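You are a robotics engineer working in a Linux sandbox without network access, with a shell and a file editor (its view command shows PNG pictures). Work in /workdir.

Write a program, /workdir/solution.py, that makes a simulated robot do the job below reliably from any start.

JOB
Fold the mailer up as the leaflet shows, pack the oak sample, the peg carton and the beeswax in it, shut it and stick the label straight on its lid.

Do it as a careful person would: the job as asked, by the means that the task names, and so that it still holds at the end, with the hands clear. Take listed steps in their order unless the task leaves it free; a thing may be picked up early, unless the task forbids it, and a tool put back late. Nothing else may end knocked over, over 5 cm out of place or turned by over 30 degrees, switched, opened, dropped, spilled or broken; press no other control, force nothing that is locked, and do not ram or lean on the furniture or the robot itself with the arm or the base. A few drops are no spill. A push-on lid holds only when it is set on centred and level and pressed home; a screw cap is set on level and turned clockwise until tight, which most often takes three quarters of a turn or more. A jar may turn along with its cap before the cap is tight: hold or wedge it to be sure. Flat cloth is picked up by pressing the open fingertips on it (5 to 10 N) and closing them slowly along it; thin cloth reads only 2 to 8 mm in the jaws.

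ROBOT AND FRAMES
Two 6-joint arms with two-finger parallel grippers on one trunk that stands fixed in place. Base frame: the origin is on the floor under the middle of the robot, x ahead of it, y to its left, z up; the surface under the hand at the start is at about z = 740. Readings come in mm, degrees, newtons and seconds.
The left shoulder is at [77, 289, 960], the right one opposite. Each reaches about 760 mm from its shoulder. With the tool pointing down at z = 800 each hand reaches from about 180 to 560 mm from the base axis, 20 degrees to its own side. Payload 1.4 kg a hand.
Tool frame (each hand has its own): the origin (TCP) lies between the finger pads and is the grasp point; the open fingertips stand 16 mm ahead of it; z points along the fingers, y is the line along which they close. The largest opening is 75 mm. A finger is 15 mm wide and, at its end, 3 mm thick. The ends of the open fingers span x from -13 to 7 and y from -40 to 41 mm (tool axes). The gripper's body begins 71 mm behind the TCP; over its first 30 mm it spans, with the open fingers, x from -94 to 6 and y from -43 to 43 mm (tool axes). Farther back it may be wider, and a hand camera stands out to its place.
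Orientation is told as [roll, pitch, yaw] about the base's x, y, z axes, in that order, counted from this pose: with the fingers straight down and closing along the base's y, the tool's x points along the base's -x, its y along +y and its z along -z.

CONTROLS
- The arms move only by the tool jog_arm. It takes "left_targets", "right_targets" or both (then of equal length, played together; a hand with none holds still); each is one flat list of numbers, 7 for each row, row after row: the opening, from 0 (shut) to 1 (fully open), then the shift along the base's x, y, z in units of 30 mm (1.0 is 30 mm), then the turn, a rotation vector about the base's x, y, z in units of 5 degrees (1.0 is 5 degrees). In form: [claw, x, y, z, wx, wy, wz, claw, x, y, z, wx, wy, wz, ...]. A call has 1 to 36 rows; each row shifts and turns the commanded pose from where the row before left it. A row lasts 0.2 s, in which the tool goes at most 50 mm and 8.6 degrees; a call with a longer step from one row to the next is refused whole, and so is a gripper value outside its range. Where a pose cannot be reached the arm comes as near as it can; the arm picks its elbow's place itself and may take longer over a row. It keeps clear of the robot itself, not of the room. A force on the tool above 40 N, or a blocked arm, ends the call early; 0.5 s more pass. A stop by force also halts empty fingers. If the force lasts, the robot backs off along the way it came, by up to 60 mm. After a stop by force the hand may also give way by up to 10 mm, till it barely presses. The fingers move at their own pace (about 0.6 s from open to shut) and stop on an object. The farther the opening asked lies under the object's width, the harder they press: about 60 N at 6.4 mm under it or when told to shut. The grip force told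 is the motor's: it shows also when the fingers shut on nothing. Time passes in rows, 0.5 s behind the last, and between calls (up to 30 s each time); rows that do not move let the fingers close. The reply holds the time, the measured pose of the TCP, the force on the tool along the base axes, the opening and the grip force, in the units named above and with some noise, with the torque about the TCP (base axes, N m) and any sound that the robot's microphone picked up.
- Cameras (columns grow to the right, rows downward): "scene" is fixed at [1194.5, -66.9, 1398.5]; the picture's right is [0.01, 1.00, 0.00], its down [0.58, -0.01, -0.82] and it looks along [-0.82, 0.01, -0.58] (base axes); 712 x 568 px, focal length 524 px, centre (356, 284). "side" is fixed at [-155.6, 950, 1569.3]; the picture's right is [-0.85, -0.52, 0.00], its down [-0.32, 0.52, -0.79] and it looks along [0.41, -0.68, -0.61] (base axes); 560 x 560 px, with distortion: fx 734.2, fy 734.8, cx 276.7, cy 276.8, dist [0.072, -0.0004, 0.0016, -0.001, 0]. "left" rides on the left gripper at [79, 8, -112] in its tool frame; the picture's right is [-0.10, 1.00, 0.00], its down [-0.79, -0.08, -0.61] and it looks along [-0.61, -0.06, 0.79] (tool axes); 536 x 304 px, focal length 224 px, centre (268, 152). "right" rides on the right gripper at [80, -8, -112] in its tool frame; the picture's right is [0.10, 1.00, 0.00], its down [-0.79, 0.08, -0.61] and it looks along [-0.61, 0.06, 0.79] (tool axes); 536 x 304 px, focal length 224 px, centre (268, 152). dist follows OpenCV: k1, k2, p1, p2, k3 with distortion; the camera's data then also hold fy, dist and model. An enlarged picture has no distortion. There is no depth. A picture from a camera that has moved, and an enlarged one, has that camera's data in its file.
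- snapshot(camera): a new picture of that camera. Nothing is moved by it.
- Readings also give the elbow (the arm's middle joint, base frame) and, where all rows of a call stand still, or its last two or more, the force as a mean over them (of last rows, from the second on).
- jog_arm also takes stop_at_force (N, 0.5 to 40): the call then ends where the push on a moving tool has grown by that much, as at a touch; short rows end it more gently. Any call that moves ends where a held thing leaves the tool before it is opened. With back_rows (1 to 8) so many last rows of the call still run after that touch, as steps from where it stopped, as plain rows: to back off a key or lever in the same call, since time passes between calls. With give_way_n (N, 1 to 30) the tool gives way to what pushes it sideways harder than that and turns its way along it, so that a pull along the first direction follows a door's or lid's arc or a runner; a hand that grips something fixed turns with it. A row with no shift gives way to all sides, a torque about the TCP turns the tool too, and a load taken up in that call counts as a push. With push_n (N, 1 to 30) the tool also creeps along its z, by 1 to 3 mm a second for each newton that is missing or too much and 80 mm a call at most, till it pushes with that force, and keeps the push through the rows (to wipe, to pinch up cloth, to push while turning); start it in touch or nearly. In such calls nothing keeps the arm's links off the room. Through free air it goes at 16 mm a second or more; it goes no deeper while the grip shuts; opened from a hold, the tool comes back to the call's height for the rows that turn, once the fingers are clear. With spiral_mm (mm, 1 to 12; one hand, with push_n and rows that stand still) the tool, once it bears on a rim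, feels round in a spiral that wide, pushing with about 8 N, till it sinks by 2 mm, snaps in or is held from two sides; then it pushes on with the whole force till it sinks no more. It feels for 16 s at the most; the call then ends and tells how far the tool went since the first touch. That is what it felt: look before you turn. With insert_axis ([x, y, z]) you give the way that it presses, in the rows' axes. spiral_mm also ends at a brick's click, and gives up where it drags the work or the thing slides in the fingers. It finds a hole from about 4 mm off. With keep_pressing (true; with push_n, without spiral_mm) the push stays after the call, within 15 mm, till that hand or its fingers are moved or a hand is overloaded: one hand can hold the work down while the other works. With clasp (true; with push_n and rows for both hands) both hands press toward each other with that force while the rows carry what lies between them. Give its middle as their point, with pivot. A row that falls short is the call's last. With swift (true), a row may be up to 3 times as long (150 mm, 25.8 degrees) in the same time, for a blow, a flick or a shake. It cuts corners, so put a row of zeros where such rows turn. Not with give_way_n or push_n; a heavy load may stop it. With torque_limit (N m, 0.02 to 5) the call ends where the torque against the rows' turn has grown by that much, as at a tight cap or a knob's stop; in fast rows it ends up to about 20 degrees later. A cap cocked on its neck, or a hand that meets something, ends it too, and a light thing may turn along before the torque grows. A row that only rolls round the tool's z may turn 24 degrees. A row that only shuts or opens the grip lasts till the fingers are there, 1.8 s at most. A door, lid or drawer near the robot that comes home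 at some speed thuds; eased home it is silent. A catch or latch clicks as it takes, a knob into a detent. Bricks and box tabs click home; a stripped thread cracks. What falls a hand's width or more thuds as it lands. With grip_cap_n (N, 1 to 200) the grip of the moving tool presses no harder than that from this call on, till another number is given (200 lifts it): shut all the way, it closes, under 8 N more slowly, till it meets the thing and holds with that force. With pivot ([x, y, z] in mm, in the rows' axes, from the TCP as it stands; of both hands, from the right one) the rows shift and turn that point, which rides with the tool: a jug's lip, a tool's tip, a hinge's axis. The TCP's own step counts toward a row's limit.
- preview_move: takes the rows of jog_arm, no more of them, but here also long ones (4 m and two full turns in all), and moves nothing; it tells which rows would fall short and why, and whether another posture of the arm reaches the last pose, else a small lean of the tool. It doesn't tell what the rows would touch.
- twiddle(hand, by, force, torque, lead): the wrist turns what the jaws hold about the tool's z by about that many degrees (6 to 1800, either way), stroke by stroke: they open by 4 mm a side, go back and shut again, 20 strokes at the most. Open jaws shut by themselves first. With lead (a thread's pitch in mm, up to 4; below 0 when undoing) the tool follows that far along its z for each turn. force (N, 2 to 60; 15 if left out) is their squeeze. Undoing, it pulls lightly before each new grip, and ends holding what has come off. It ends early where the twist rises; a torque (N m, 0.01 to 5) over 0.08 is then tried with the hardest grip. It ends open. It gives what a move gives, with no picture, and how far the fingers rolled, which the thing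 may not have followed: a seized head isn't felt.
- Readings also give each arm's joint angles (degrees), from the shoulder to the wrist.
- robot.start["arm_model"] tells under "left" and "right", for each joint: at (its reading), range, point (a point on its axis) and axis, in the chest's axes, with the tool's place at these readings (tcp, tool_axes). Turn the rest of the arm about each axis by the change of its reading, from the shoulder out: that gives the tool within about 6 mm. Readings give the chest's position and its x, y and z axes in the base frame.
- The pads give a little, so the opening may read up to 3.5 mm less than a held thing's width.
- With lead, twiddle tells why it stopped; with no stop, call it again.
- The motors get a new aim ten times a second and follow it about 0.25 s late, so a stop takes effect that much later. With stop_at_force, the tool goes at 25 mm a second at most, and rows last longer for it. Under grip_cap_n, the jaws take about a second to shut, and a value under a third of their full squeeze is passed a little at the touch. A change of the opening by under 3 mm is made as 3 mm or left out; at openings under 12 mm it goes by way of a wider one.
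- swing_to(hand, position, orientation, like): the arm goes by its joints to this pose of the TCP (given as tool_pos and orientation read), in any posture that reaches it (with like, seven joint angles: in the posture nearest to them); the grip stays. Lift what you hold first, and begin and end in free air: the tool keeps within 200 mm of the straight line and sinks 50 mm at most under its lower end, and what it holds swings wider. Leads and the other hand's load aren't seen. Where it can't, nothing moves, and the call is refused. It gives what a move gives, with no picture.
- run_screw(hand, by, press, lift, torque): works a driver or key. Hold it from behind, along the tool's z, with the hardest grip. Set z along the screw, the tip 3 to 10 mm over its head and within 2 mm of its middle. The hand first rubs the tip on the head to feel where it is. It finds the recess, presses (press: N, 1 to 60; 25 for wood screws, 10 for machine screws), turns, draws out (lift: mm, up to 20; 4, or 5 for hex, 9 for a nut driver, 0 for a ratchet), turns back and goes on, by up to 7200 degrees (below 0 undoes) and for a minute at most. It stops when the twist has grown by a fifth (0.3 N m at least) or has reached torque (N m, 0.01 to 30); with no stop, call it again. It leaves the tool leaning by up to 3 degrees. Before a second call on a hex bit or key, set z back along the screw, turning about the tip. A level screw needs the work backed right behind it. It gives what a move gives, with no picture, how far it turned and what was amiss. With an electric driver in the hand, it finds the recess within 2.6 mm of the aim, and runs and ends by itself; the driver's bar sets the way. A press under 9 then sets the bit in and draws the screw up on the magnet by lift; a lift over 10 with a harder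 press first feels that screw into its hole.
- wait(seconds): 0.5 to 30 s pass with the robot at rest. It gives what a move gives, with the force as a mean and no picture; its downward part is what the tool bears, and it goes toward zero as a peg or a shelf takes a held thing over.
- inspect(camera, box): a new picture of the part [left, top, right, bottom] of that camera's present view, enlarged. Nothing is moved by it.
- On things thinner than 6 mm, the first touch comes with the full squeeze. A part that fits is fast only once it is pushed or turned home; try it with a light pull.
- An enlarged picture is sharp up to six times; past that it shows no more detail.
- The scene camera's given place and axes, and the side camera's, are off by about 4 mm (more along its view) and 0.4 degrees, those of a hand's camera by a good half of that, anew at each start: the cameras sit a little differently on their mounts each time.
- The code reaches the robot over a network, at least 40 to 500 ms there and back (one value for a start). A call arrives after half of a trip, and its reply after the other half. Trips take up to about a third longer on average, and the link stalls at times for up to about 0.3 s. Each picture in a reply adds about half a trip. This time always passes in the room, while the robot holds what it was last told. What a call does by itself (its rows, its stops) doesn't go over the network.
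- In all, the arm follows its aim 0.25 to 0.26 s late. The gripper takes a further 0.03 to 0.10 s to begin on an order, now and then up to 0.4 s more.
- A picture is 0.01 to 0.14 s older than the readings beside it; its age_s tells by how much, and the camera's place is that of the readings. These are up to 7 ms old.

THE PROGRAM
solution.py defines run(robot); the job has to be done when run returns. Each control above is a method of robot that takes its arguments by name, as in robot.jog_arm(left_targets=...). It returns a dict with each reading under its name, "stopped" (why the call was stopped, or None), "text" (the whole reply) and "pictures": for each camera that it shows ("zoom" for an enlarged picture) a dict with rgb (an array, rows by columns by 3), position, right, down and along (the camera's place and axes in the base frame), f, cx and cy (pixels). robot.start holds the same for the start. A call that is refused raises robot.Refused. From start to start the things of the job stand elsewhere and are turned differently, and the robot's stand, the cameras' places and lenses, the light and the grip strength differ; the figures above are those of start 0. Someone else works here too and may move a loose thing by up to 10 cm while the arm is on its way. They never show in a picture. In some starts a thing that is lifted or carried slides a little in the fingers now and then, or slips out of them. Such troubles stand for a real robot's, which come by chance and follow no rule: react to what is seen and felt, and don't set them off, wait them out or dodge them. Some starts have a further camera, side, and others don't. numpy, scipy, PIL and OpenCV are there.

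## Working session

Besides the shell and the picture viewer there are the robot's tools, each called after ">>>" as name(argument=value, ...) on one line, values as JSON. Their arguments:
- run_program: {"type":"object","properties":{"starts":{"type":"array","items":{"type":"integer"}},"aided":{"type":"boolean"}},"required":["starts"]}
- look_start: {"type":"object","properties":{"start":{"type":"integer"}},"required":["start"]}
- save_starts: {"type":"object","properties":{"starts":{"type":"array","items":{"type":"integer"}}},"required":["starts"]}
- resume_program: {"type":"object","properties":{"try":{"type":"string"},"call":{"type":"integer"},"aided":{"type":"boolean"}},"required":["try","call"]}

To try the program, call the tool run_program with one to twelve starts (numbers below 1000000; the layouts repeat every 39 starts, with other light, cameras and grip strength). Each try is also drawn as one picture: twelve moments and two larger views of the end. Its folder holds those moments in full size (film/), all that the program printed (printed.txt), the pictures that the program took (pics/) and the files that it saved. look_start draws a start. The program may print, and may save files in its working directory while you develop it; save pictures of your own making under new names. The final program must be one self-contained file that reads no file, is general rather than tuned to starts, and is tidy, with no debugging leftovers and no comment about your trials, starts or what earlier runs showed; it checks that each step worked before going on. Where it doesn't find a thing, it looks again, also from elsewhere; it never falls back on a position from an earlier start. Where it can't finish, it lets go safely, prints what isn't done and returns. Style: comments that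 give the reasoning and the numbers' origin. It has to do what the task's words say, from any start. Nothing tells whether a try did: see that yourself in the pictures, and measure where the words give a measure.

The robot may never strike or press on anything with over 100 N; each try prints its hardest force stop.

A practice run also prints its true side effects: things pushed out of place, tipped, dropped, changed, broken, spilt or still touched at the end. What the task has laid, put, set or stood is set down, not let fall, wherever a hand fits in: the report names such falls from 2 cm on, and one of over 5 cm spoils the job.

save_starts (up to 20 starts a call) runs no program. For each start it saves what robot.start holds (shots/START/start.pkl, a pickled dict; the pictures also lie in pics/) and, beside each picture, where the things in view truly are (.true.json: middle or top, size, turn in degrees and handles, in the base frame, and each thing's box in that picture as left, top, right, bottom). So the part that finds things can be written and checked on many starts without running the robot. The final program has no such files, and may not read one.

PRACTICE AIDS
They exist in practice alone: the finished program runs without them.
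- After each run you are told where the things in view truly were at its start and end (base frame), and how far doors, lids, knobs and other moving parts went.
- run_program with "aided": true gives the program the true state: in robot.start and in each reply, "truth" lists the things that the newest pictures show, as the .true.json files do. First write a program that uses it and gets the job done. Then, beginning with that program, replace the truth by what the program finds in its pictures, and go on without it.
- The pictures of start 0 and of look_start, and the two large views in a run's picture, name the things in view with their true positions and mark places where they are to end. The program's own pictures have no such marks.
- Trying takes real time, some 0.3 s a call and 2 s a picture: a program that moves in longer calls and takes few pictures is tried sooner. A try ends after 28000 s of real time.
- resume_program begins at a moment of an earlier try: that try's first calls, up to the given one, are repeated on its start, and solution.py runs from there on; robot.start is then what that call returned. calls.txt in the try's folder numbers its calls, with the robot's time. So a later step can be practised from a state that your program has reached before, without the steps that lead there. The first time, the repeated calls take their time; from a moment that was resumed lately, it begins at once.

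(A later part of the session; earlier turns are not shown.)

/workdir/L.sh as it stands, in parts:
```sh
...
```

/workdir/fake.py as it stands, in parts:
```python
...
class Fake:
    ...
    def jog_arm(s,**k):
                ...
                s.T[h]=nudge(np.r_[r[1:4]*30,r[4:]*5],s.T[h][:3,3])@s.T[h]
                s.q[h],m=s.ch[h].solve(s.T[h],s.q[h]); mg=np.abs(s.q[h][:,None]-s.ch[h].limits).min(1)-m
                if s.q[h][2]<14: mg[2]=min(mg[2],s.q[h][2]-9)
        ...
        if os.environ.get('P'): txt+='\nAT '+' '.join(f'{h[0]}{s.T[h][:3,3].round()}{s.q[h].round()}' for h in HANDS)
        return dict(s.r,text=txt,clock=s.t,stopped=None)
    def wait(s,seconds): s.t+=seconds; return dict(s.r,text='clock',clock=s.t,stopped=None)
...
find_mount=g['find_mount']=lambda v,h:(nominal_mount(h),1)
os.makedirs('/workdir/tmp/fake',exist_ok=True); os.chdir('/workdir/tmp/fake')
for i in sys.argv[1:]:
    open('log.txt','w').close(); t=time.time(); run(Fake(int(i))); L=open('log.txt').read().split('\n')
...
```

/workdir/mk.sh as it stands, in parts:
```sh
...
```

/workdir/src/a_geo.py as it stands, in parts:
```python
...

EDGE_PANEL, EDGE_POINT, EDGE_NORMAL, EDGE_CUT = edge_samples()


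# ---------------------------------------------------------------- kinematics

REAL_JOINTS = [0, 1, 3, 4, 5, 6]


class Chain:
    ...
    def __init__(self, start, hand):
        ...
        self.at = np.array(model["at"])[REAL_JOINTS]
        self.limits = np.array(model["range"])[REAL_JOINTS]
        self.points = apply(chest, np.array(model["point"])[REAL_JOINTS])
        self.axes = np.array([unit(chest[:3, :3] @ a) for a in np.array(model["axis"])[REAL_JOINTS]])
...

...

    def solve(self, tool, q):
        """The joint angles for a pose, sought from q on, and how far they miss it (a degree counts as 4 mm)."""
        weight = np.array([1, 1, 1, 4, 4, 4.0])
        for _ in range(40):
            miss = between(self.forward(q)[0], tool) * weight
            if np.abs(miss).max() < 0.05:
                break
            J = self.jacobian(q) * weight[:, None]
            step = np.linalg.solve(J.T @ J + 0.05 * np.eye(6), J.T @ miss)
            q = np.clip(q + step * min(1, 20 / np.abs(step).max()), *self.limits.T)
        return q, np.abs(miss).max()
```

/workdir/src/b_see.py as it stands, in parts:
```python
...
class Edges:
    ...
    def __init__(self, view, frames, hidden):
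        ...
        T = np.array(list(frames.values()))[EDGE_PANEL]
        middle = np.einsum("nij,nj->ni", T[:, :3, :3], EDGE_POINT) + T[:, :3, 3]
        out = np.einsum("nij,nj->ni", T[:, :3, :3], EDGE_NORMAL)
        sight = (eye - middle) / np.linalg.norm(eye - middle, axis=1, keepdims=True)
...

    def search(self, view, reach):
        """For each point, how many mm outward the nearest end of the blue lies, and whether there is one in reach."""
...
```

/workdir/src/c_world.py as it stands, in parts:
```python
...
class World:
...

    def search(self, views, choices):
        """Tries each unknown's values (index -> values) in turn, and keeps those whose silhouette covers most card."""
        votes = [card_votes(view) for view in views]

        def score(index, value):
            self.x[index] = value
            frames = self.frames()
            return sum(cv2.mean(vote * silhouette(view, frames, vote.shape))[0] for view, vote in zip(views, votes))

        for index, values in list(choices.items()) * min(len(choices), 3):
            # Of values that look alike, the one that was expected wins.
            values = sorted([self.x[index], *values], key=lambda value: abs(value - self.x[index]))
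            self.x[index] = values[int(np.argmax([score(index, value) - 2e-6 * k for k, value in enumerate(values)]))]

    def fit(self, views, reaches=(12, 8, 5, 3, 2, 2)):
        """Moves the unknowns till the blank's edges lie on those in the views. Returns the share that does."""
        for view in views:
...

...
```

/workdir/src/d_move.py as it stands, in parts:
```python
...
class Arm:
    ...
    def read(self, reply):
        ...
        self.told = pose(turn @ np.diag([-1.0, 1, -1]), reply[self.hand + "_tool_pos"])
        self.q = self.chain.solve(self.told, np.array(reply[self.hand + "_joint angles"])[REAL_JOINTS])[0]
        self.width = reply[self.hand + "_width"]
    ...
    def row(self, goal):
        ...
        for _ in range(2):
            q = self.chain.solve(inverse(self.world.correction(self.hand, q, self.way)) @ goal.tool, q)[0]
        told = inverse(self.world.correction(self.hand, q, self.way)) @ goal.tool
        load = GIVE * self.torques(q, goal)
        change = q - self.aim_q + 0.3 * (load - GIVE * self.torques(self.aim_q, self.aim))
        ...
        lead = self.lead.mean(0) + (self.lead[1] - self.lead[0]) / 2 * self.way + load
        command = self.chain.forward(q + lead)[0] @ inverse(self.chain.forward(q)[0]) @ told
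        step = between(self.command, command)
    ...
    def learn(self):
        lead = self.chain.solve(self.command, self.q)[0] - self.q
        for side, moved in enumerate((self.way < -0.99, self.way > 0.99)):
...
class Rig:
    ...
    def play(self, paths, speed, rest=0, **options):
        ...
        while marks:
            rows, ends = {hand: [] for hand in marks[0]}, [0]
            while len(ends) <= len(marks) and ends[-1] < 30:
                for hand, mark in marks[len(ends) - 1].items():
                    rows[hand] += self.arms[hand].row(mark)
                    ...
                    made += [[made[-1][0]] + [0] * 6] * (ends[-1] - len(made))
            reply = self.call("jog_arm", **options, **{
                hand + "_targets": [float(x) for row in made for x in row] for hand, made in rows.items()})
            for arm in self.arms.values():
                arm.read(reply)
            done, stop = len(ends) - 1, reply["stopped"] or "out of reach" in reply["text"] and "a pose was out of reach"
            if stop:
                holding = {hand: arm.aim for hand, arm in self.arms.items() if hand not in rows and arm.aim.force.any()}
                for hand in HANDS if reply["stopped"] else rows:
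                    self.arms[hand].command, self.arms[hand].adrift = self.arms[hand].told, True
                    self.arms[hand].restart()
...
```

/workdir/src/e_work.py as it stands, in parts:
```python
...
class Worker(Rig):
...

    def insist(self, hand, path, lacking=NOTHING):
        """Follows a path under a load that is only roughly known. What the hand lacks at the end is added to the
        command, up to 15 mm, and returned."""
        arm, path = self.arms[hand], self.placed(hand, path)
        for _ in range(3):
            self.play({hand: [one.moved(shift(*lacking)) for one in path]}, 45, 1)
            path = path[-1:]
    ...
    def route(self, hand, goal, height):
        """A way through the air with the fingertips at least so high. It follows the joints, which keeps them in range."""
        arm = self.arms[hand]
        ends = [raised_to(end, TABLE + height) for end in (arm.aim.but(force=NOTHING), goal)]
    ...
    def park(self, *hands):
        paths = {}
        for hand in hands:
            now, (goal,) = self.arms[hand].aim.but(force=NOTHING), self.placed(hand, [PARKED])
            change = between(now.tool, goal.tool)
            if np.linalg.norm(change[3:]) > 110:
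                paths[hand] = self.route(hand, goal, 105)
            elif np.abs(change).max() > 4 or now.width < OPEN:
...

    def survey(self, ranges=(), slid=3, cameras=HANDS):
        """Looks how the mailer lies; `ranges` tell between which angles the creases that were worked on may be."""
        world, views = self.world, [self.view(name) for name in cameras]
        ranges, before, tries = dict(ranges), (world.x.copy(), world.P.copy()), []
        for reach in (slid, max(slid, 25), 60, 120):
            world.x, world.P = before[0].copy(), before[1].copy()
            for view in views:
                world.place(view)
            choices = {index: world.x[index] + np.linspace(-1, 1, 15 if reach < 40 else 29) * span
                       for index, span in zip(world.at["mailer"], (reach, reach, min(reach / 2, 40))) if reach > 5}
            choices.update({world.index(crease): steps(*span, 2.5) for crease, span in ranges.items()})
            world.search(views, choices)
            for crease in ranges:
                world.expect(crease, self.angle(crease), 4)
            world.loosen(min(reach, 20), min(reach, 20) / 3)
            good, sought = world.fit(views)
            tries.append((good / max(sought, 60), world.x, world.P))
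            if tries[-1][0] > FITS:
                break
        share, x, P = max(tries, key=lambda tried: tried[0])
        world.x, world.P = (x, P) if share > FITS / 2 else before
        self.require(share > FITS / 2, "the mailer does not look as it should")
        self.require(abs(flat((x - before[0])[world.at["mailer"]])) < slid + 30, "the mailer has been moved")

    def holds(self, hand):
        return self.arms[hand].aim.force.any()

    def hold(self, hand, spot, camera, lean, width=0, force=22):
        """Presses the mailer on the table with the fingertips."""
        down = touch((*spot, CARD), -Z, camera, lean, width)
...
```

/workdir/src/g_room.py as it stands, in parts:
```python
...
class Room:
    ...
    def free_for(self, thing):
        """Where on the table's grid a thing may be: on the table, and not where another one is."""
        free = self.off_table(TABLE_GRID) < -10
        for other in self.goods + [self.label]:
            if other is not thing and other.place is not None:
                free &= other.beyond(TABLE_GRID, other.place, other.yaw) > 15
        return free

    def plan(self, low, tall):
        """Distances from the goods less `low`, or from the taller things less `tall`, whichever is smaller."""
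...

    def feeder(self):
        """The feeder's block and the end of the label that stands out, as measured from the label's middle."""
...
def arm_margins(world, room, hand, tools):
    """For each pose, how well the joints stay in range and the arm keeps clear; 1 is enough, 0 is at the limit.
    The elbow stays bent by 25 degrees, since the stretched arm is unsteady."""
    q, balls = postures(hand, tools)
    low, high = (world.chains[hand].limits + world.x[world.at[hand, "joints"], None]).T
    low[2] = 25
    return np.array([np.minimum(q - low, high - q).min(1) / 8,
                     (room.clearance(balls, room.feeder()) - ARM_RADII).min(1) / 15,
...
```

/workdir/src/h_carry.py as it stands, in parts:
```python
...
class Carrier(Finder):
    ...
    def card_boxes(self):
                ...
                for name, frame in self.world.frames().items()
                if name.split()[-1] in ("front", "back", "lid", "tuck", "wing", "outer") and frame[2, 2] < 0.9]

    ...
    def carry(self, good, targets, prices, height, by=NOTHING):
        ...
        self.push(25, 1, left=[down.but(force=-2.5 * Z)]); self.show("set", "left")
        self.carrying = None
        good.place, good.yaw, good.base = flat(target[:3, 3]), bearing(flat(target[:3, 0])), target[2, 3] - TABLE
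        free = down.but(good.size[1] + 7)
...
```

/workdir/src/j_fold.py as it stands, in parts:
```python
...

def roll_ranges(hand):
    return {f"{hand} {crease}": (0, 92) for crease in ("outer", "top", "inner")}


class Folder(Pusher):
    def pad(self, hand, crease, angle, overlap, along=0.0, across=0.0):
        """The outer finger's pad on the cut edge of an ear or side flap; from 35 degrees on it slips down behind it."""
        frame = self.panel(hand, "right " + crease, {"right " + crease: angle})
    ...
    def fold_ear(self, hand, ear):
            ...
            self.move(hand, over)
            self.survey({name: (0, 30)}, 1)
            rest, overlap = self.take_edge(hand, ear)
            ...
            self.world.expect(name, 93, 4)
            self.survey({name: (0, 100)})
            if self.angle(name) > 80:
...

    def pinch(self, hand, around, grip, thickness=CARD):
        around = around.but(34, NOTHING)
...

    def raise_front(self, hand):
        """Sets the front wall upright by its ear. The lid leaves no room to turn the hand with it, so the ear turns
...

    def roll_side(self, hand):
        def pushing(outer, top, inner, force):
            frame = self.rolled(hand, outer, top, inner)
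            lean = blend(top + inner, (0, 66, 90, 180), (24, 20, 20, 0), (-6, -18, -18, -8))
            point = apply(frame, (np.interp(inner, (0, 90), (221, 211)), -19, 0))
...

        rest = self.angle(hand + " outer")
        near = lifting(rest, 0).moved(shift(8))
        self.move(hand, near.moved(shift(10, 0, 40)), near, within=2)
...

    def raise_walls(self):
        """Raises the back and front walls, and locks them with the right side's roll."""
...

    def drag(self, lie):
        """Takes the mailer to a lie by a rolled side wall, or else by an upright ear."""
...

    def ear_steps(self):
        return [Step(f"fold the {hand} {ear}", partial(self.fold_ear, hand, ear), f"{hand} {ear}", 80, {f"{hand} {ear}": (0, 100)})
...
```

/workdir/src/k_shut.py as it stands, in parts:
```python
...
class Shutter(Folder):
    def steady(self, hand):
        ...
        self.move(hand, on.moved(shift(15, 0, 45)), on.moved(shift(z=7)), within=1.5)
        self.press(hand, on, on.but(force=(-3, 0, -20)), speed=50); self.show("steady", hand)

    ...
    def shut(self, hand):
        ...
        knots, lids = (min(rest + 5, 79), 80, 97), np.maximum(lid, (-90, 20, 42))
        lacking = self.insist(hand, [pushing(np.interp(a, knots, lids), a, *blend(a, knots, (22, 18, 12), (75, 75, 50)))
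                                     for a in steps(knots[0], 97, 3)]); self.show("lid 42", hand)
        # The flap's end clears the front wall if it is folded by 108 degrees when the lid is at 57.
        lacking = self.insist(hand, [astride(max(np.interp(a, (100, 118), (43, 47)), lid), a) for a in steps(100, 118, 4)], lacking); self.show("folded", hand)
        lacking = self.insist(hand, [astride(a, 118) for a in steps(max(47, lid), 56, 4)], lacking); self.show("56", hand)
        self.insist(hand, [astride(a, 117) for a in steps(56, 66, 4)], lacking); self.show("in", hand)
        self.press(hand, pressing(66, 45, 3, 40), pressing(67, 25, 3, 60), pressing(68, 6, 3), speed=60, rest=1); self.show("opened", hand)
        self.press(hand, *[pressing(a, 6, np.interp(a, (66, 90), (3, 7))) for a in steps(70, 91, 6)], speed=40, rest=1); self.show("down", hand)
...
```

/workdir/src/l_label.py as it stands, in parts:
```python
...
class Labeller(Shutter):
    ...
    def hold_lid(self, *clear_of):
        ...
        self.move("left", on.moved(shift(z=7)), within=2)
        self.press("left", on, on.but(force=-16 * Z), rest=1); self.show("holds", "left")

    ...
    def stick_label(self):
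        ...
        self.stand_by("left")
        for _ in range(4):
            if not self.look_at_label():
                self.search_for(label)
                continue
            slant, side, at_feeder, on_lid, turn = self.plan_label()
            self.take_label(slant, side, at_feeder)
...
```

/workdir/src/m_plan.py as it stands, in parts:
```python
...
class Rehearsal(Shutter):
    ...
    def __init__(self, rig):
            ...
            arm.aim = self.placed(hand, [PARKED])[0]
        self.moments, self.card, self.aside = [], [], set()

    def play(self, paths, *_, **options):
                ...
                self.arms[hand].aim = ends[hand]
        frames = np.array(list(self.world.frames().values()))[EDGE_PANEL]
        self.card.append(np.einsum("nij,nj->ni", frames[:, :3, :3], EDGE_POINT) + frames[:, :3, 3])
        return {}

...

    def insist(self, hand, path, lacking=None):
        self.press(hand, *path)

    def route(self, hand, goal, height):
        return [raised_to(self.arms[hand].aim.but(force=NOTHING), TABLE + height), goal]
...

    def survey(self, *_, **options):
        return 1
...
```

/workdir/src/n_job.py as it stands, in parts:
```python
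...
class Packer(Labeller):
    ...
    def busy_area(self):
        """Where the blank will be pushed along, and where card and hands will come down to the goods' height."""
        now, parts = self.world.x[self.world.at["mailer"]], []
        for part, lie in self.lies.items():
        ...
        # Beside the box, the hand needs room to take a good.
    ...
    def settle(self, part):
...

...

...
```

View /workdir/tmp/m.png

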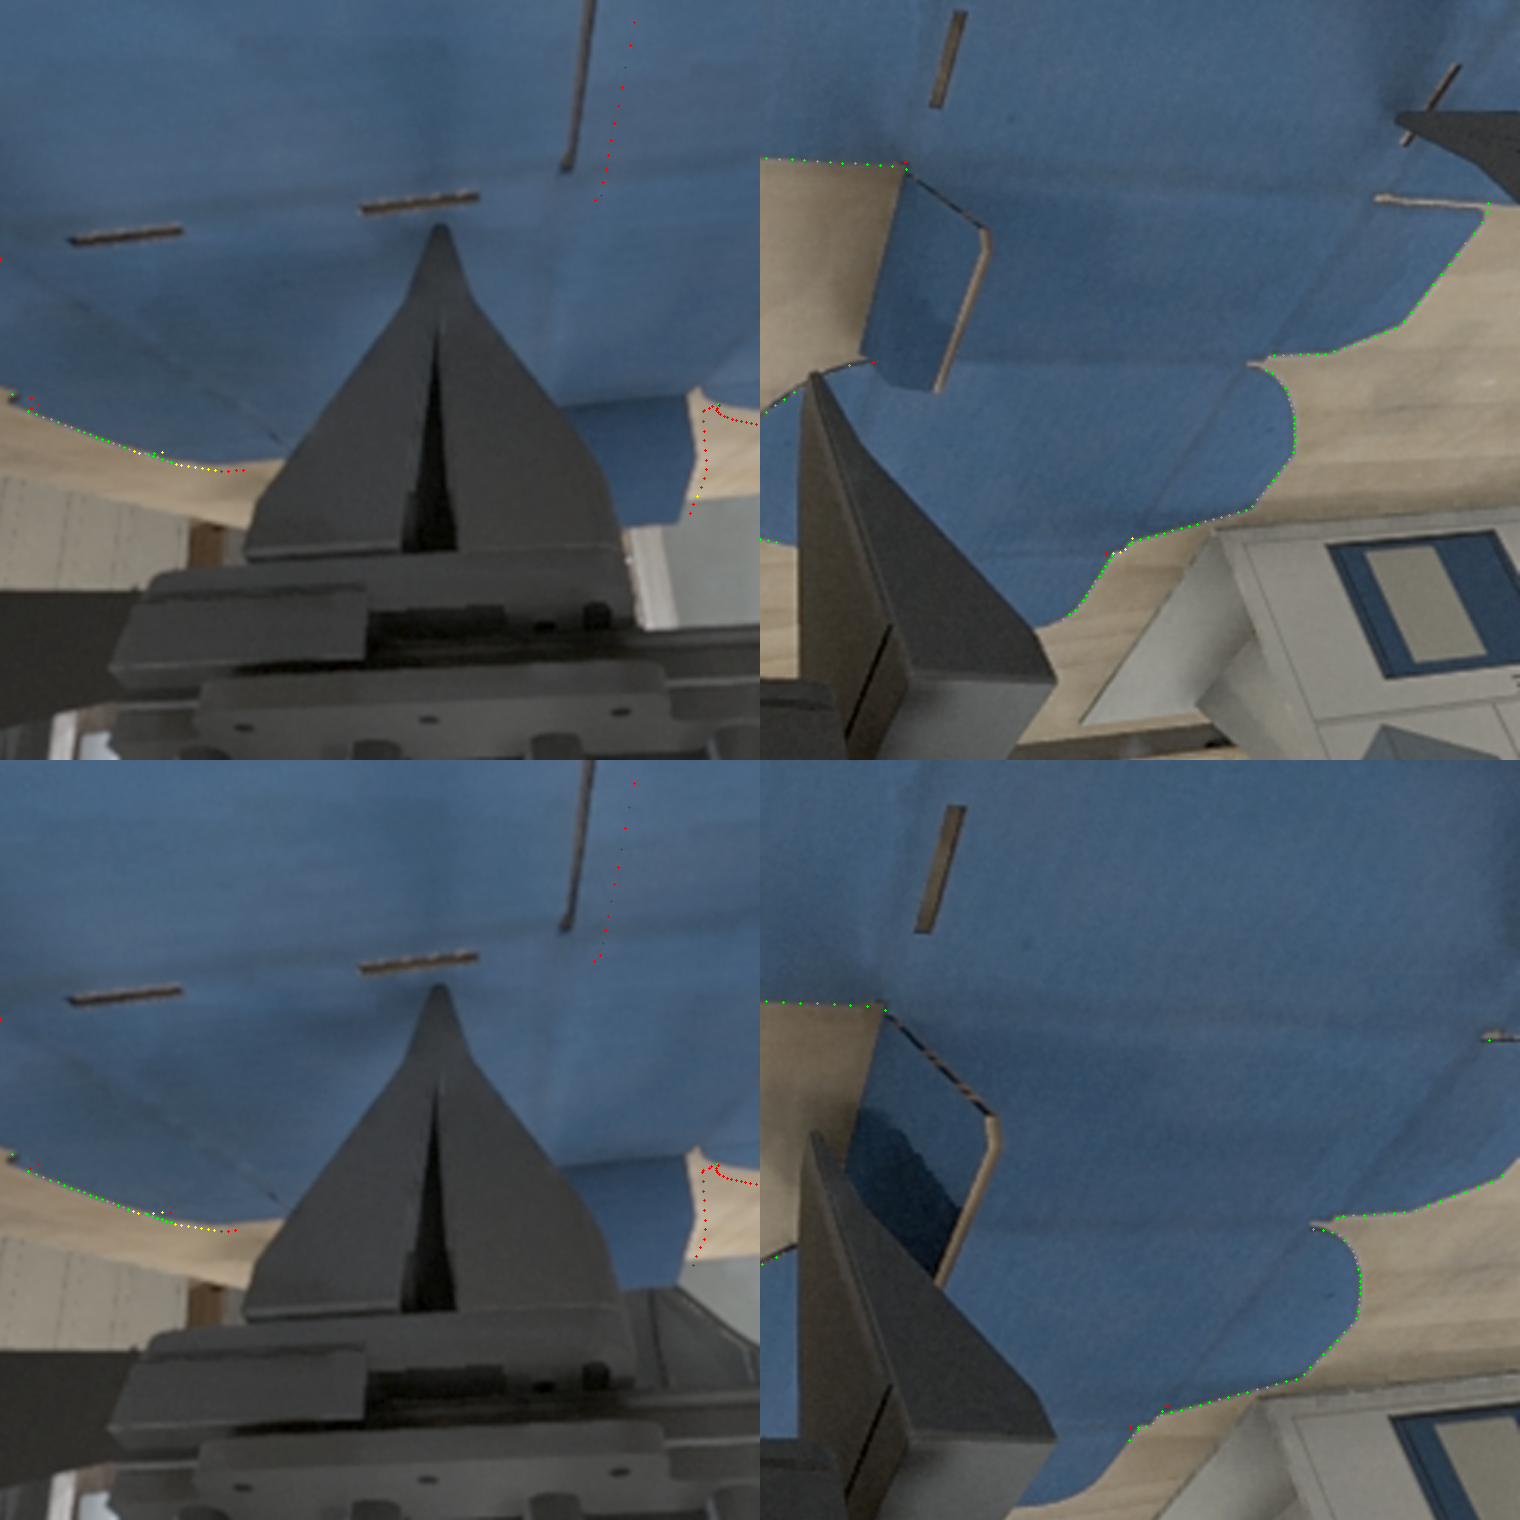

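```bash
cd /workdir && ./L.sh 058 25 478 522 170; ls runs/058_start25/pics | tail -42 | head -16 | tr '\n' ' '; cat mont.py; head -5 runs/058_start25/calls.txt | cut -c1-150; grep -n "^ *50[0-9]\|^ *52[01]" runs/058_start25/calls.txt | cut -c1-100
```

```text
 look 481 151/419 [391. -14.5 -84.9] fr=91 ba=92 li=-34 rfe=105 rbe=102 ro=89 rt=90 ri=90 lfe=98 lo=90 lt=90 li=90 | M=392,-15,741,-85,0 lwt=84 rwt=86 low=90 row=90 liw=9
 seen 484 oak sample 0.69 524+338j 107 err -2.1 2.8 -0.2 z=748 tilt=0
 seen 486 oak sample 0.62 525+336j 107 err -1.1 1.3 -0.3 z=748 tilt=0
488 t=793 gripped: l [-338 164 4] err[-1 0 -1] w51.7 g16 F[1 -1 1] M=392,-15,741,-85,0 rwt=86 row=90 riw=93
495 t=811 set: l [0 -1 9] err[0 -1 1] w51.7 g15 F[2 2 5] M=392,-15,741,-85,0 fw=90 bw=89 liw=95 low=90 riw=93 lwt=84 row=90
 seen 500 oak sample 0.62 392-25j 97 err 2.7 -11.9 2.0 z=751 tilt=0
== pack 0 done at call 501 t=819
 look 504 134/398 [390.9 -14.8 -85. ] fr=91 ba=92 li=-34 rfe=105 rbe=102 ro=89 rt=90 ri=90 lfe=98 lo=90 lt=90 li=90 | M=392,-15,741,-85,0 lwt=84 rwt=86 low=90 row=90 liw=
 seen 507 peg carton 0.82 276+283j 90 err -0.0 -4.3 -1.0 z=748 tilt=0
 seen 509 peg carton 0.79 277+282j 90 err 1.2 -4.8 -1.0 z=748 tilt=0
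511 t=838 gripped: l [-308 -88 5] err[-2 -1 -1] w49.3 g10 F[0 0 2] M=392,-15,741,-85,0 low=90 liw=95 lwt=84 rwt=86 row=90 riw=93
516 t=853 set: l [-1 -3 25] err[-1 -3 0] w49.3 g10 F[-5 -4 5] M=392,-15,741,-85,0 fw=90 bw=89 liw=95 low=90 lwt=84 riw=93 row=90
 seen 521 peg carton 0.20 378-6j 48 err -12.1 10.8 -46.8 z=767 tilt=0
578_side.json 578_side.png 580_left.json 580_left.png 581_right.json 581_right.png 583_left.json 583_left.png 584_right.json 584_right.png 586_left.json 586_left.png 587_right.json 587_right.png 591_left.json 591_left.png import sys
from PIL import Image, ImageDraw
def mont(files,out,cols=3,w=None):
    ims=[Image.open(f).convert('RGB') for f in files]
    if w: ims=[i.resize((w,int(i.height*w/i.width)),Image.LANCZOS) for i in ims]
    W=max(i.width for i in ims);H=max(i.height for i in ims)
    rows=(len(ims)+cols-1)//cols
    M=Image.new('RGB',(W*min(cols,len(ims)),H*rows))
    for k,i in enumerate(ims):
        M.paste(i,(W*(k%cols),H*(k//cols)))
        ImageDraw.Draw(M).text((W*(k%cols)+3,H*(k//cols)+3),files[k].split('/')[-1],fill=(255,255,0))
    M.save(out)
if __name__=='__main__':
    out=sys.argv[1];cols=int(sys.argv[2]);w=int(sys.argv[3])
    mont(sys.argv[4:],out,cols,w or None)
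1 3.2 s jog_arm
2 3.5 s snapshot
3 4.1 s snapshot
4 4.5 s snapshot
5 5.0 s snapshot
500:500 817.1 s snapshot
501:501 818.6 s wait
502:502 820.9 s jog_arm
503:503 821.2 s snapshot
504:504 821.7 s snapshot
505:505 824.4 s jog_arm
506:506 831.4 s jog_arm
507:507 831.7 s snapshot
508:508 833.2 s jog_arm
509:509 833.6 s snapshot
520:520 859.4 s jog_arm
521:521 859.7 s snapshot
```

```bash
cd /workdir && cat > P.sh <<'E'
#!/bin/bash
# P.sh RUN START CALL... : montage of the pictures taken at those calls -> tmp/m.png
python3 - "$@" <<'F'
import sys,glob,re
from mont import mont
d=f'/workdir/runs/{sys.argv[1]}_start{sys.argv[2]}'
L=[l.split() for l in open(d+'/calls.txt') if l[0].isdigit()]
shots=[int(l[0]) for l in L if l[3] in('snapshot','inspect')]
fs=[f for f in sorted(glob.glob(d+'/pics/*.png'),key=lambda f:int(f.split('/')[-1].split('_')[0])) if not f.split('/')[-1].startswith('000')]
assert len(fs)==len(shots),(len(fs),len(shots))
sel=[fs[shots.index(int(n))] for n in sys.argv[3:]]
mont(sel,'/workdir/tmp/m.png',2 if len(sel)<5 else 3,536 if len(sel)<5 else 450)
F
E
chmod +x P.sh; ./P.sh 058 25 500 521 503 504
```

```text
(no output)
```

View /workdir/tmp/m.png

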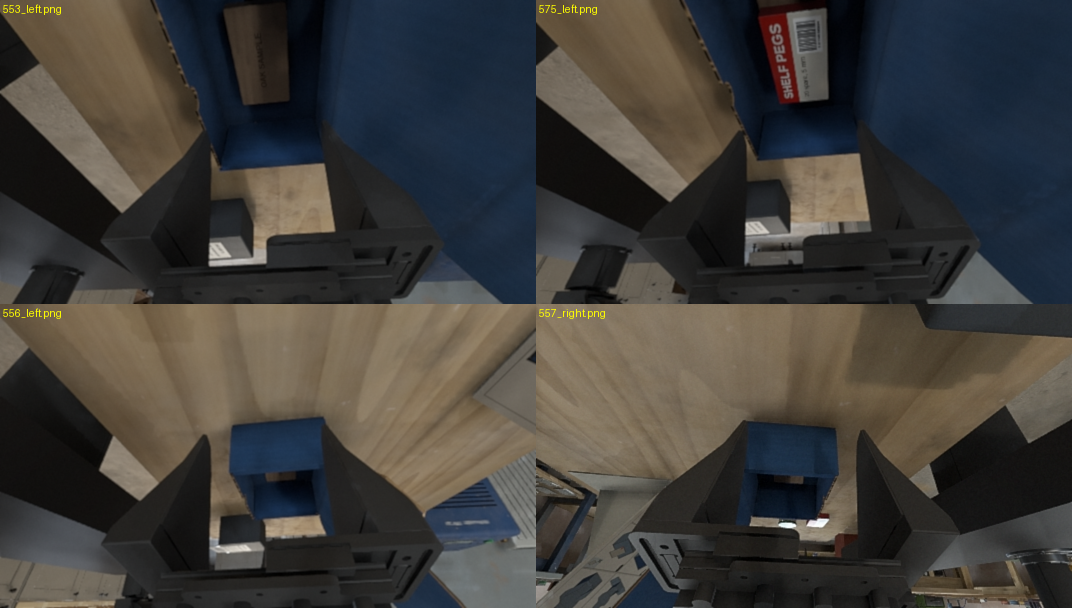

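```bash
cd /workdir && cat > ed.py <<'E'
def sub(f,a,b,n=1):
    f='/workdir/src/'+f; s=open(f).read(); assert s.count(a)>=1,(f,a); assert n==0 or s.count(a)==1,('many',f,a); open(f,'w').write(s.replace(a,b))
def cut(f,a,b,new=''):
    """replaces from the start of a up to (not including) b"""
    f='/workdir/src/'+f; s=open(f).read(); i=s.index(a); j=s.index(b,i+1) if b else len(s); open(f,'w').write(s[:i]+new+s[j:])
E
cat > src/i_push.py <<'E'


# ---------------------------------------------------------------- sliding the mailer to where it can be worked on
# A lie is the mailer's x, y and yaw.

# Both open fingertips on the floor, a wall or a side flap, with any bearing and some lean.
SLIDE_HOLDS = [touch((0, 0, CARD), -Z, 0, (lean, 0), OPEN).moved(shift(u, v) @ spin(Z, camera))
               for u, v in ((0, 0), (40, 0), (-40, 0), (0, 85), (0, -85)) for camera in range(0, 360, 30) for lean in (0, 16, -12)]
# A degree moves the blank's corners by about 4 mm.
LIE_SCALE = np.array([1, 1, 4])


def lying(lie):
    return shift(lie[0], lie[1], TABLE) @ spin(Z, lie[2])


class Slider(Carrier):
    def lie(self):
        return self.world.x[self.world.at["mailer"]]

    def short_of(self, goal):
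        change = goal - self.lie()
        return np.r_[change[:2], (change[2] + 180) % 360 - 180]

    def way_to(self, goal, goods):
        """Lies from the present one to the goal, by way of the one that keeps the card clearest of all else."""
        now, change = self.lie(), self.short_of(goal)
        outline = card_points(panel_frames(shift(z=TABLE), self.world.angles()))[EDGE_CUT][::6]
        middles = change / 2 + np.stack(np.meshgrid(np.linspace(-90, 90, 7), np.linspace(-150, 150, 11),
                                                    np.linspace(-0.5, 0.5, 5) * change[2]), -1).reshape(-1, 3)
        shares = np.linspace(0, 1, 8)[:, None, None]
        lies = now + np.concatenate([middles * shares, middles + (change - middles) * shares[1:]])
        costs = np.linalg.norm(np.diff(lies, axis=0) * LIE_SCALE, axis=2).sum(0) / 300
        for row in lies:
            points = solid(flat(row)[:, None] + heading(row[:, 2:]) * flat(outline), outline[:, 2])
            room = np.minimum(self.room.clearance(points, self.room.feeder() + self.room.boxes(goods)), points[..., 0] - 100)
            costs += shortfall(room.min(1) / 22)
        return lies[:, costs.argmin()]

    def slide(self, goal):
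        """Drags the flat mailer toward a lie, as far as one hold reaches; fingertips grip card better than the table does."""
        lies, flat_parts = self.way_to(goal, self.room.goods), [k + 1 for k, frame in enumerate(self.world.frames().values()) if frame[2, 2] > 0.998]
        holds = [hold for hold in SLIDE_HOLDS if np.isin(owner_at(apply(hold.tool, fingertip(OPEN))), flat_parts).all()]
        tools = np.array([lying(lie) for lie in lies])[:, None] @ np.array([hold.tool for hold in holds])
        choices = []
        for hand in HANDS:
            margins = np.array([self.hand_margins(hand, row, self.room.feeder()) for row in tools])
            for height in (0, 45, 100):
                margins[0] = np.minimum(margins[0], self.hand_margins(hand, shift(z=height) @ tools[0], self.card_boxes() + self.room.feeder()))
            margins = np.minimum.accumulate(np.minimum(margins, 2))
            worth = np.minimum(margins, 0.8).clip(0).sum(0) + 0.3 * margins[-1].clip(0) - np.abs([flat(hold.tool[:3, 3]) - 30j for hold in holds]) / 500
            choices.append((worth.max(), hand, holds[worth.argmax()], np.sum(margins[:, worth.argmax()] > 0.3)))
        _, hand, hold, count = max(choices, key=lambda choice: choice[0])
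        self.require(count > 1, "the mailer is out of reach")
        path = [hold.moved(lying(lie)) for lie in lies[:count]]
        self.stand_by(OTHER[hand])
        self.travel(hand, path[0].moved(shift(z=7)), 105, within=3)
        self.push(50, 1, **{hand: [path[0].but(force=-8 * Z)]}); self.show("presses", hand)
        # The table's friction is about half of the 8 N.
        self.insist(hand, [one.but(force=4 * unit(one.tool[:3, 3] - before.tool[:3, 3] + 1e-6 * X) - 8 * Z)
                           for before, one in zip(path, path[1:])], speed=70); self.show(f"slid {count} {lies[count - 1]}", hand)
        self.arms[hand].restart()
        self.world.reset(self.world.at["mailer"], lies[count - 1], (3, 3, 1))
        self.push(60, **{hand: [self.arms[hand].aim.moved(shift(z=8))]})
        self.go(**{hand: [path[-1].moved(shift(z=110))]})
        self.survey((), 60, (hand, "scene"))

    def drag(self, goal):
        """Takes the box to a lie by a rolled side wall."""
        handle, change = aim((89.7, -19, 45), -90, (0, -8)), lying(goal) @ inverse(self.world.floor())

        def room_for(hand):
            tool = self.placed(hand, [handle])[0].tool
            return self.hand_margins(hand, np.array([tool, change @ tool]), self.room.feeder(), 34).min()

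        hand = max((hand for hand in HANDS if self.angle(f"{hand} inner") > 80), key=room_for)
        self.stand_by(OTHER[hand])
        self.pinch(hand, handle, 25, 12)
        self.insist(hand, [self.arms[hand].aim.moved(change).but(force=-2 * Z)], speed=60); self.show("dragged", hand)
        self.world.reset(self.world.at["mailer"], goal, (3, 3, 1.5))
        self.unpinch(hand)
        self.park(*HANDS)
        self.survey((), 20)
E
python3 - <<'E'
from ed import *
# kinematics
cut('a_geo.py','    def solve(self',None,'''    def solve(self, tool, q):
        """The joint angles for a pose, sought from q on. Where a joint's range ends, the place is kept before the turn."""
        def newton(turn, free):
            weight = np.repeat([1, turn], 3)
            A = J * weight[:, None] * free
            return np.linalg.solve(A.T @ A + 0.05 * np.eye(6), A.T @ (miss * weight))

        for _ in range(40):
            miss, J = between(self.forward(q)[0], tool), self.jacobian(q)
            step = newton(4, True)
            free = np.where(step < 0, q > self.limits[:, 0], q < self.limits[:, 1])
            if not free.all():
                step = newton(1, free)
            q = np.clip(q + step / max(1, np.abs(step).max() / 20), *self.limits.T)
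            if np.abs(step).max() < 0.1:
                break
        return q
''')
sub('a_geo.py','''        self.limits = np.array(model["range"])[REAL_JOINTS]
''','''        # The model is a degree or two off, and the elbow is unsteady near 14 degrees, where the arm is straight.
        self.limits = np.array(model["range"], float)[REAL_JOINTS] + (2.5, -2.5)
        self.limits[2, 0] = 22
''')
sub('a_geo.py','''EDGE_PANEL, EDGE_POINT, EDGE_NORMAL, EDGE_CUT = edge_samples()
''','''EDGE_PANEL, EDGE_POINT, EDGE_NORMAL, EDGE_CUT = edge_samples()


def card_points(frames):
    T = np.array(list(frames.values()))[EDGE_PANEL]
    return np.einsum("nij,nj->ni", T[:, :3, :3], EDGE_POINT) + T[:, :3, 3]
''')
sub('b_see.py','''        middle = np.einsum("nij,nj->ni", T[:, :3, :3], EDGE_POINT) + T[:, :3, 3]
''','''        middle = card_points(frames)
''')
cut('m_plan.py','        frames = np.array(list(self.world.frames()','        return {}','        self.card.append(card_points(self.world.frames()))\n')
sub('m_plan.py','        return {}','        return {"heard": "click"}')
cut('m_plan.py','    def insist','    def route','''    def insist(self, hand, path, *_, **options):
        self.play({hand: path})

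''')
sub('g_room.py','''    low[2] = 25
    return np.array([np.minimum(q - low, high - q).min(1) / 8,''','''    return np.array([np.minimum(q - low, high - q).min(1) / 8 + 0.2,''')
sub('g_room.py','''is at the limit.
    The elbow stays bent by 25 degrees, since the stretched arm is unsteady."""''','''is at the limit."""''')
sub('d_move.py','[REAL_JOINTS])[0]','[REAL_JOINTS])')
sub('d_move.py','''@ goal.tool, q)[0]
        told = inverse(self.world.correction(self.hand, q, self.way)) @ goal.tool
''','''@ goal.tool, q)
''')
sub('d_move.py','self.chain.forward(q + lead)[0] @ inverse(self.chain.forward(q)[0]) @ told','self.chain.forward(np.clip(q + lead, *self.chain.limits.T))[0]')
sub('d_move.py','self.chain.solve(self.command, self.q)[0] - self.q','self.chain.solve(self.command, self.q) - self.q')
sub('d_move.py','''            rows, ends = {hand: [] for hand in marks[0]}, [0]
''','''            rows, ends = {hand: [] for hand in marks[0]}, [0]
            before = {arm: dict(vars(arm)) for arm in self.arms.values()}
''')
sub('d_move.py','''            reply = self.call("jog_arm", **options, **{
                hand + "_targets": [float(x) for row in made for x in row] for hand, made in rows.items()})
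''','''            try:
                reply = self.call("jog_arm", **options, **{
                    hand + "_targets": [float(x) for row in made for x in row] for hand, made in rows.items()})
            except self.robot.Refused as refusal:
                for arm, state in before.items():
                    vars(arm).update(state)
                raise Hindered(str(refusal)) from None
            self.clicks += reply.get("heard", "").count("click")
''')
sub('d_move.py','        self.carrying = None\n','        self.carrying, self.clicks = None, 0\n')
sub('m_plan.py','        return {"heard": "click"}','        self.clicks += 2')
sub('m_plan.py','self.moments, self.card, self.aside = [], [], set()','self.moments, self.card, self.aside, self.clicks = [], [], set(), 0')
# search
cut('c_world.py','    def search(self','    def fit(self','''    def search(self, views, choices):
        """Tries the values of each group of unknowns in turn, and keeps those whose silhouette covers most card.
        Scores are in square millimetres; each degree or millimetre off the expected value costs 4."""
        votes = [card_votes(view) * (2 * view.depth(self.floor()[:3, 3]) / view.f[0]) ** 2 for view in views]
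        expected = self.x.copy()

        def score(index, values):
            self.x[index] = values
            frames = self.frames()
            return (sum(np.sum(vote * silhouette(view, frames, vote.shape)) for view, vote in zip(views, votes))
                    - 4 * np.abs(values - expected[index]).max())

        for index, rows in choices * min(len(choices), 3):
            self.x[index] = max([self.x[index], *rows], key=partial(score, index))

''')
cut('e_work.py','    def survey(self','    def holds(self','''    def survey(self, ranges=(), slid=3, cameras=HANDS):
        """Looks how the mailer lies. `ranges` tell between which angles the creases that were worked on may be,
        or, for several creases together, list their angles."""
        self.reckon([self.view(name) for name in cameras], dict(ranges), slid)

    def reckon(self, views, ranges, slid):
        world, tries = self.world, []
        before = world.x.copy(), world.P.copy()
        creases = [([world.index(key)], steps(*span, 2.5)[:, None]) if isinstance(key, str) else
                   ([world.index(crease) for crease in key], span) for key, span in ranges.items()]
        for reach in sorted({slid, max(slid, 25), 60, 120}):
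            world.x, world.P = before[0].copy(), before[1].copy()
            for view in views:
                world.place(view)
            world.search(views, [([index], world.x[index] + np.linspace(-span, span, 15 if reach < 40 else 29)[:, None])
                                 for index, span in zip(world.at["mailer"], (reach, reach, min(reach / 2, 40))) if reach > 5] + creases)
            for index, _ in creases:
                world.reset(index, world.x[index], 4)
            world.loosen(min(reach, 20), min(reach, 20) / 3)
            good, sought = world.fit(views)
            tries.append((good / max(sought, 60), world.x, world.P))
            if tries[-1][0] > FITS:
                break
        share, x, P = max(tries, key=lambda tried: tried[0])
        world.x, world.P = (x, P) if share > FITS / 2 else before
        self.require(share > FITS / 2, "the mailer does not look as it should")
        self.require(abs(flat((x - before[0])[world.at["mailer"]])) < slid + 30, "the mailer has been moved")

''')
sub('e_work.py','''lacking=NOTHING):''','''lacking=NOTHING, speed=45):''')
sub('e_work.py','arm, path = self.arms[hand], self.placed(hand, path)','arm = self.arms[hand]')
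sub('e_work.py','for one in path]}, 45, 1)','for one in path]}, speed, 1)')
s=open('src/k_shut.py').read()
s=s.replace('''        lacking = self.insist(hand, [pushing(np.interp(a, knots, lids), a, *blend(a, knots, (22, 18, 12), (75, 75, 50)))
                                     for a in steps(knots[0], 97, 3)]); self.show("lid 42", hand)''','''        path = [pushing(np.interp(a, knots, lids), a, *blend(a, knots, (22, 18, 12), (75, 75, 50))) for a in steps(knots[0], 97, 3)]
        lacking = self.insist(hand, self.placed(hand, path)); self.show("lid 42", hand)''')
a=s.index('        lacking = self.insist(hand, [astride(max(np'); b=s.index('        self.press(hand, pressing(66, 45')
s=s[:a]+'''        for path in ([astride(max(np.interp(a, (100, 118), (43, 47)), lid), a) for a in steps(100, 118, 4)],
                     [astride(a, 118) for a in steps(max(47, lid), 56, 4)], [astride(a, 117) for a in steps(56, 66, 4)]):
            lacking = self.insist(hand, self.placed(hand, path), lacking); self.show("folded", hand)
'''+s[b:]
s=s.replace('force=(-3, 0, -20)','force=(-5, 0, -20)')
open('src/k_shut.py','w').write(s)
sub('l_label.py','on.but(force=-16 * Z)','on.but(force=(-3, 0, -16))')
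# pinch / unpinch move to Worker
s=open('src/j_fold.py').read(); a=s.index('    def pinch(self'); b=s.index('    def raise_front'); block=s[a:b]; open('src/j_fold.py','w').write(s[:a]+s[b:])
open('src/e_work.py','a').write('\n'+block.rstrip()+'\n')
cut('j_fold.py','    def drag(self','    def ear_steps')
sub('j_fold.py','class Folder(Pusher)','class Folder(Slider)')
cut('j_fold.py','def roll_ranges','\n\nclass Folder','''def roll_ranges(hand):
    """A side flap is still straight, or it has been rolled and has sprung back more or less."""
    states = [(angle, 0, 0) for angle in range(0, 61, 5)] + [(angle,) * 3 for angle in range(30, 91, 5)]
    return {(f"{hand} outer", f"{hand} top", f"{hand} inner"): np.array(states)}
''')
sub('j_fold.py','self.survey({name: (0, 30)}, 1)','self.survey({name: (0, 100)}, 1, [hand])')
sub('j_fold.py','self.survey({name: (0, 100)})','self.survey({name: (0, 100)}, 1, [hand])')
sub('j_fold.py','    def roll_side(self, hand):\n','    def curl(self, hand):\n        """Takes a side flap up and over the ears with the back of the inner finger, which ends inside the box."""\n')
sub('j_fold.py','lean = blend(top + inner,','lean = blend(outer + top + inner - 90,')
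cut('j_fold.py','        rest = self.angle(hand + " outer")\n','    def raise_walls','''        rest = np.array([self.angle(f"{hand} {crease}") for crease in ("outer", "top", "inner")])
        if rest[1:].sum() < 40:
            near = lifting(rest[0], 0).moved(shift(8))
            self.move(hand, near.moved(shift(10, 0, 40)), near, within=2)
            self.press(hand, *[lifting(a, np.interp(a, (rest[0], 85), (0.5, 1.3))) for a in steps(rest[0], 90)], speed=70); self.show("upright", hand)
            self.press(hand, *[pushing(90, a, 0, 2.5) for a in steps(15, 90)], speed=70); self.show("level", hand)
            self.press(hand, *[pushing(90, 90, a, 3) for a in steps(0, 45, 10)[1:]], speed=50); self.show("45", hand)
        else:
            near = pushing(*rest, 0).moved(shift(8, 0, 8))
            self.move(hand, near.moved(shift(15, 0, 25)), near, within=2)
            self.press(hand, *[pushing(*angles, 3) for angles in np.linspace(rest, (90, 90, 45), 8)], speed=50); self.show("again 45", hand)
        self.press(hand, *[pushing(90, 90, a, np.interp(a, (45, 80), (3, 0))) for a in steps(45, 72, 10)[1:]], speed=50); self.show("72", hand)

    def squeeze_side(self, hand):
        """Shuts the jaws on the outer and inner wall, and then draws the inner one down till its tabs are in their slots."""
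        # The tabs scrape on the floor. Rolling the squeezing hand outward draws the inner wall up by the 2 mm they need.
        for lean, grip in ((0, 18), (13, 25), (13, 200), (0, 200), (18, 200), (0, 200)):
            self.press(hand, aim((88.5, -19, 31), -90, (lean, -8), 0, -3 * Z), rest=5, grip_cap_n=grip); self.show(f"pinched {lean}", hand)
            if self.arms[hand].width < 11:
                self.press(hand, aim((88.5, -19, 31), -90, (0, -8), 0, -3 * Z), rest=3, grip_cap_n=8)
                self.press(hand, aim((88.5, -19, 26), -90, (-5, -8), 0, -18 * Z), speed=25, rest=2); self.show("drawn down", hand)
                break
        loose = aim((89.7, -19, 29), -90, (0, -8), 32)
        self.press(hand, loose.but(0))
        self.press(hand, loose, rest=3, grip_cap_n=200); self.show("opened", hand)
        self.move(hand, loose.moved(shift(0, -15, 85)))

    def roll_side(self, hand):
        """Each of the two tabs clicks as it takes. Till then only friction holds the roll, and it may spring open."""
        (creases,) = roll_ranges(hand)
        for _ in range(4):
            self.clicks = 0
            self.curl(hand)
            self.squeeze_side(hand)
            for crease in creases:
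                self.world.expect(crease, 90, 0.5)
            self.survey(() if self.clicks else roll_ranges(hand), 3, [hand])
            if self.angle(creases[0]) > 80:
                down = aim((87, 0, 72), -90, (0, -8), 0)
                self.move(hand, down.moved(shift(z=25)), down.moved(shift(z=7)), within=1.5)
                self.press(hand, down.but(force=-13 * Z), speed=30, rest=2); self.show("home", hand)
                self.press(hand, down, speed=100)
                if self.clicks:
                    for crease in creases:
                        self.world.expect(crease, 90, 0.5)
                    return self.park(hand)
                self.move(hand, down.moved(shift(10, -20, 50)).but(OPEN))
                self.survey(roll_ranges(hand), 3, [hand])
        raise Hindered(f"the {hand} tabs did not click home")

    def hold_side(self, hand):
        """The wall's top is right over the floor's edge; only a push toward the middle keeps the box from tipping."""
        on = self.astride(0, 0, 73)
        self.move(hand, on.moved(shift(z=35)), on.moved(shift(z=7)), within=2)
        self.press(hand, on, on.but(force=(-6, 0, -22)), speed=60); self.show("holds", hand)

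''')
sub('j_fold.py','''        for _ in range(4):
            self.clicks = 0
            self.curl(hand)
''','''        for _ in range(4):
            self.clicks = 0
            if self.angle(creases[0]) > 80 or True:
                self.curl(hand)
''') if 0 else None
sub('j_fold.py','''            self.curl(hand)
            self.squeeze_side(hand)
''','''            if self.angle(creases[0]) < 80:
                self.curl(hand)
            else:
                self.move(hand, *[aim((89.7, -19, z), -90, (0, -8), 32) for z in (110, 31)], within=2)
            self.squeeze_side(hand)
''')
# room
cut('g_room.py','    def plan(self, low','    def feeder')
sub('g_room.py','''            if other is not thing and other.place is not None:
''','''            if other is not thing and other.place is not None and (thing.place is None or abs(thing.place - other.place) > 45):
''')
sub('g_room.py','and not where another one is."""','and not where another one is, unless it was put on that."""')
sub('h_carry.py','"wing", "outer") and','"wing", "outer", "ear") and')
# job
cut('n_job.py','        now, parts = self.world.x','        # Beside the box','''        parts = [apply(lying(lie), EDGE_POINT) for lie in self.way_to(self.lies["ears"], [])]
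        for part, lie in self.lies.items():
            script = self.scripts[part]
            points = apply(shift(*lie[:2]) @ spin(Z, lie[2]), np.vstack([script.hands, script.card]))
            parts.append(points[points[:, 2] < TABLE + 32])
''')
sub('n_job.py','will be pushed along','will slide along')
cut('n_job.py','        for _ in range(16):','    def packed','''        for _ in range(8):
            off = np.linalg.norm(self.short_of(goal) * LIE_SCALE)
            if off < 9 or off < 40 and self.cost([part], self.lie()) < self.cost([part], goal) + 0.15:
                return self.park(*HANDS)
            (self.drag if self.angle("right inner") > 80 else self.slide)(goal)
        raise Hindered("the mailer could not be brought within reach")

''')
sub('n_job.py','''for hand, one in loose.items()})
        self.park(*HANDS)
''','''for hand, one in loose.items()})
        within_reach = np.abs(self.short_of((390, 0, -90)) / (70, 200, 40)).max() < 1
        (self.park if within_reach else self.stand_by)(*HANDS)
        for hand in HANDS:
            if self.arms[hand].adrift:
                self.anchor(hand)
''')
sub('e_work.py','''        for hand in hands:
            if self.arms[hand].adrift:
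                self.anchor(hand)

    def survey''','''        for hand in hands:
            if self.arms[hand].adrift:
                self.anchor(hand)

    def survey''')
# dev
sub('y_dev.py','''    def checkpoint(s''','''    def reckon(s, views, ranges, slid):
        vs = []
        for v in views:
            v = copy.copy(v); v.rgb = v.rgb.clip(0, 255).astype(np.uint8); v.tones = None; vs.append(v.__dict__)
        w = s.world; rec = dict(n=s.n, views=vs, x0=w.x.copy(), P0=w.P.copy(), seen=dict(w.last_seen_at), ranges=ranges, slid=slid, mounts=w.mounts, truth={k: s.tr[k] for k in s.fresh}, old=dict(s.tr))
        try: super().reckon(views, ranges, slid)
        finally: s.dump(dict(rec, x=w.x.copy()))
    def checkpoint(s''')
cut('y_dev.py','            w = s.world; x, P = w.x.copy()','            if s.done:','            w = s.world; g = fit(views, *a, **o)\n')
E
grep -n "solve(" fake.py plan.py; sed -i 's/s.q\[h\],m=s.ch\[h\].solve(s.T\[h\],s.q\[h\]); mg=np.abs(s.q\[h\]\[:,None\]-s.ch\[h\].limits).min(1)-m/s.q[h]=s.ch[h].solve(s.T[h],s.q[h]); mg=np.abs(s.q[h][:,None]-s.ch[h].limits).min(1)+2.5/; s/return dict(s.r,text=txt,clock=s.t,stopped=None)/return dict(s.r,text=txt,clock=s.t,stopped=None,**({"heard":"click"} if k.get("grip_cap_n")==8 else {}))/' fake.py; grep -n "solve" plan.py dv.py
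```

```text
fake.py:21:                s.q[h],m=s.ch[h].solve(s.T[h],s.q[h]); mg=np.abs(s.q[h][:,None]-s.ch[h].limits).min(1)-m
```

```bash
cd /workdir && ./mk.sh; export OMP_NUM_THREADS=1; (V=9 python3 fake.py 9 | tail -30) & V=20 python3 - <<'E'
import re,subprocess
s=open('/workdir/fake.py').read().replace("tmp/fake","tmp/fake2").replace("sys.argv[1:]","['20']")
exec(s)
E
wait; grep -h "slid " tmp/fake/log.txt tmp/fake2/log.txt | cut -c1-150
```

```text
start 20 cpu 19.5 475 t=837 wiped: r [ 53 -42  8
lies {'ears': array([391.1,  -9.9, -87.1]), 'box': array([391.1,  -9.9, -87.1]), 'lid': array([390. ,   4.7, -90.1])} 0.0003702212575693451 < 33 t=33 gripped
   43 ['r table -5 (-1.3) #1 finger[-14.   7.  -6.]; r card -1 (-0.5) #7 finger[-14.   7.  -6.] left outer'] < 46 t=62 slid 15 [391.1  -9.9 -87.1]
   294 ['gap 26 (0.7) #6 w4-w4'] < 294 t=495 drawn down
   425 ['l card -1 (-0.4) #13 finger[-14.   7.  -6.] tuck'] < 426 t=731 lid 42
   431 ['l bar 13 (0.4) #7 w4'] < 432 t=741 folded
   432 ['l bar 12 (0.4) #0 w4'] < 432 t=741 folded
   433 ['l bar 13 (0.5) #0 w4'] < 433 t=744 opened
label plan (np.float64(0.008), np.float64(0.0), -1, np.int64(55), np.int64(45), 0) < 452 t=784 label pinched
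   466 ['r bar 14 (0.5) #4 w4'] < 466 t=809 label left
END 482 845.3999999999996 cpu 20 wall 19 MB 294 < 
start 9 cpu 20.0 498 t=865 wiped: r [ 53 -42  8
lies {'ears': array([395.6,  44. , -97.8]), 'box': array([395.6,  44. , -97.8]), 'lid': array([390. ,   4.7, -90.1])} 0.002867756361382393 < 33 t=31 gripped
   205 ['gap 24 (0.7) #3 w4-w4'] < 207 t=335 front 70
   206 ['gap 26 (0.7) #0 w4-w4'] < 207 t=335 front 70
   216 ['gap 16 (0.5) #2 finger-w4'] < 217 t=353 front 94
   257 ['gap 24 (0.7) #4 finger-w4'] < 258 t=421 landed
   321 ['l card -1 (-0.4) #0 finger[-2.  8. -8.] left top'] < 322 t=536 dragged
   448 ['l card -1 (-0.4) #13 finger[-14.   7.  -6.] tuck'] < 449 t=759 lid 42
   454 ['l bar 13 (0.5) #7 w4'] < 455 t=769 folded
   455 ['l bar 13 (0.4) #0 w4'] < 455 t=769 folded
   456 ['l bar 13 (0.5) #0 w4'] < 456 t=772 opened
label plan (np.float64(0.008), np.float64(0.0), -1, np.int64(55), np.int64(45), 0) < 475 t=812 label pinched
   489 ['r bar 17 (0.6) #4 w4'] < 489 t=837 label left
END 505 873.1999999999997 cpu 20 wall 20 MB 294 < 
57 t=77 slid 15 [395.6  44.  -97.8]: r [-34 -20  -2] err[-11 -17 -22] w75.0 g0 F[ 1 -1  0] M=403,6,741,-109,0 
46 t=62 slid 15 [391.1  -9.9 -87.1]: r [-116   29    5] err[  6  19 -15] w75.0 g0 F[0 0 0] M=511,-18,741,8,0 
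```

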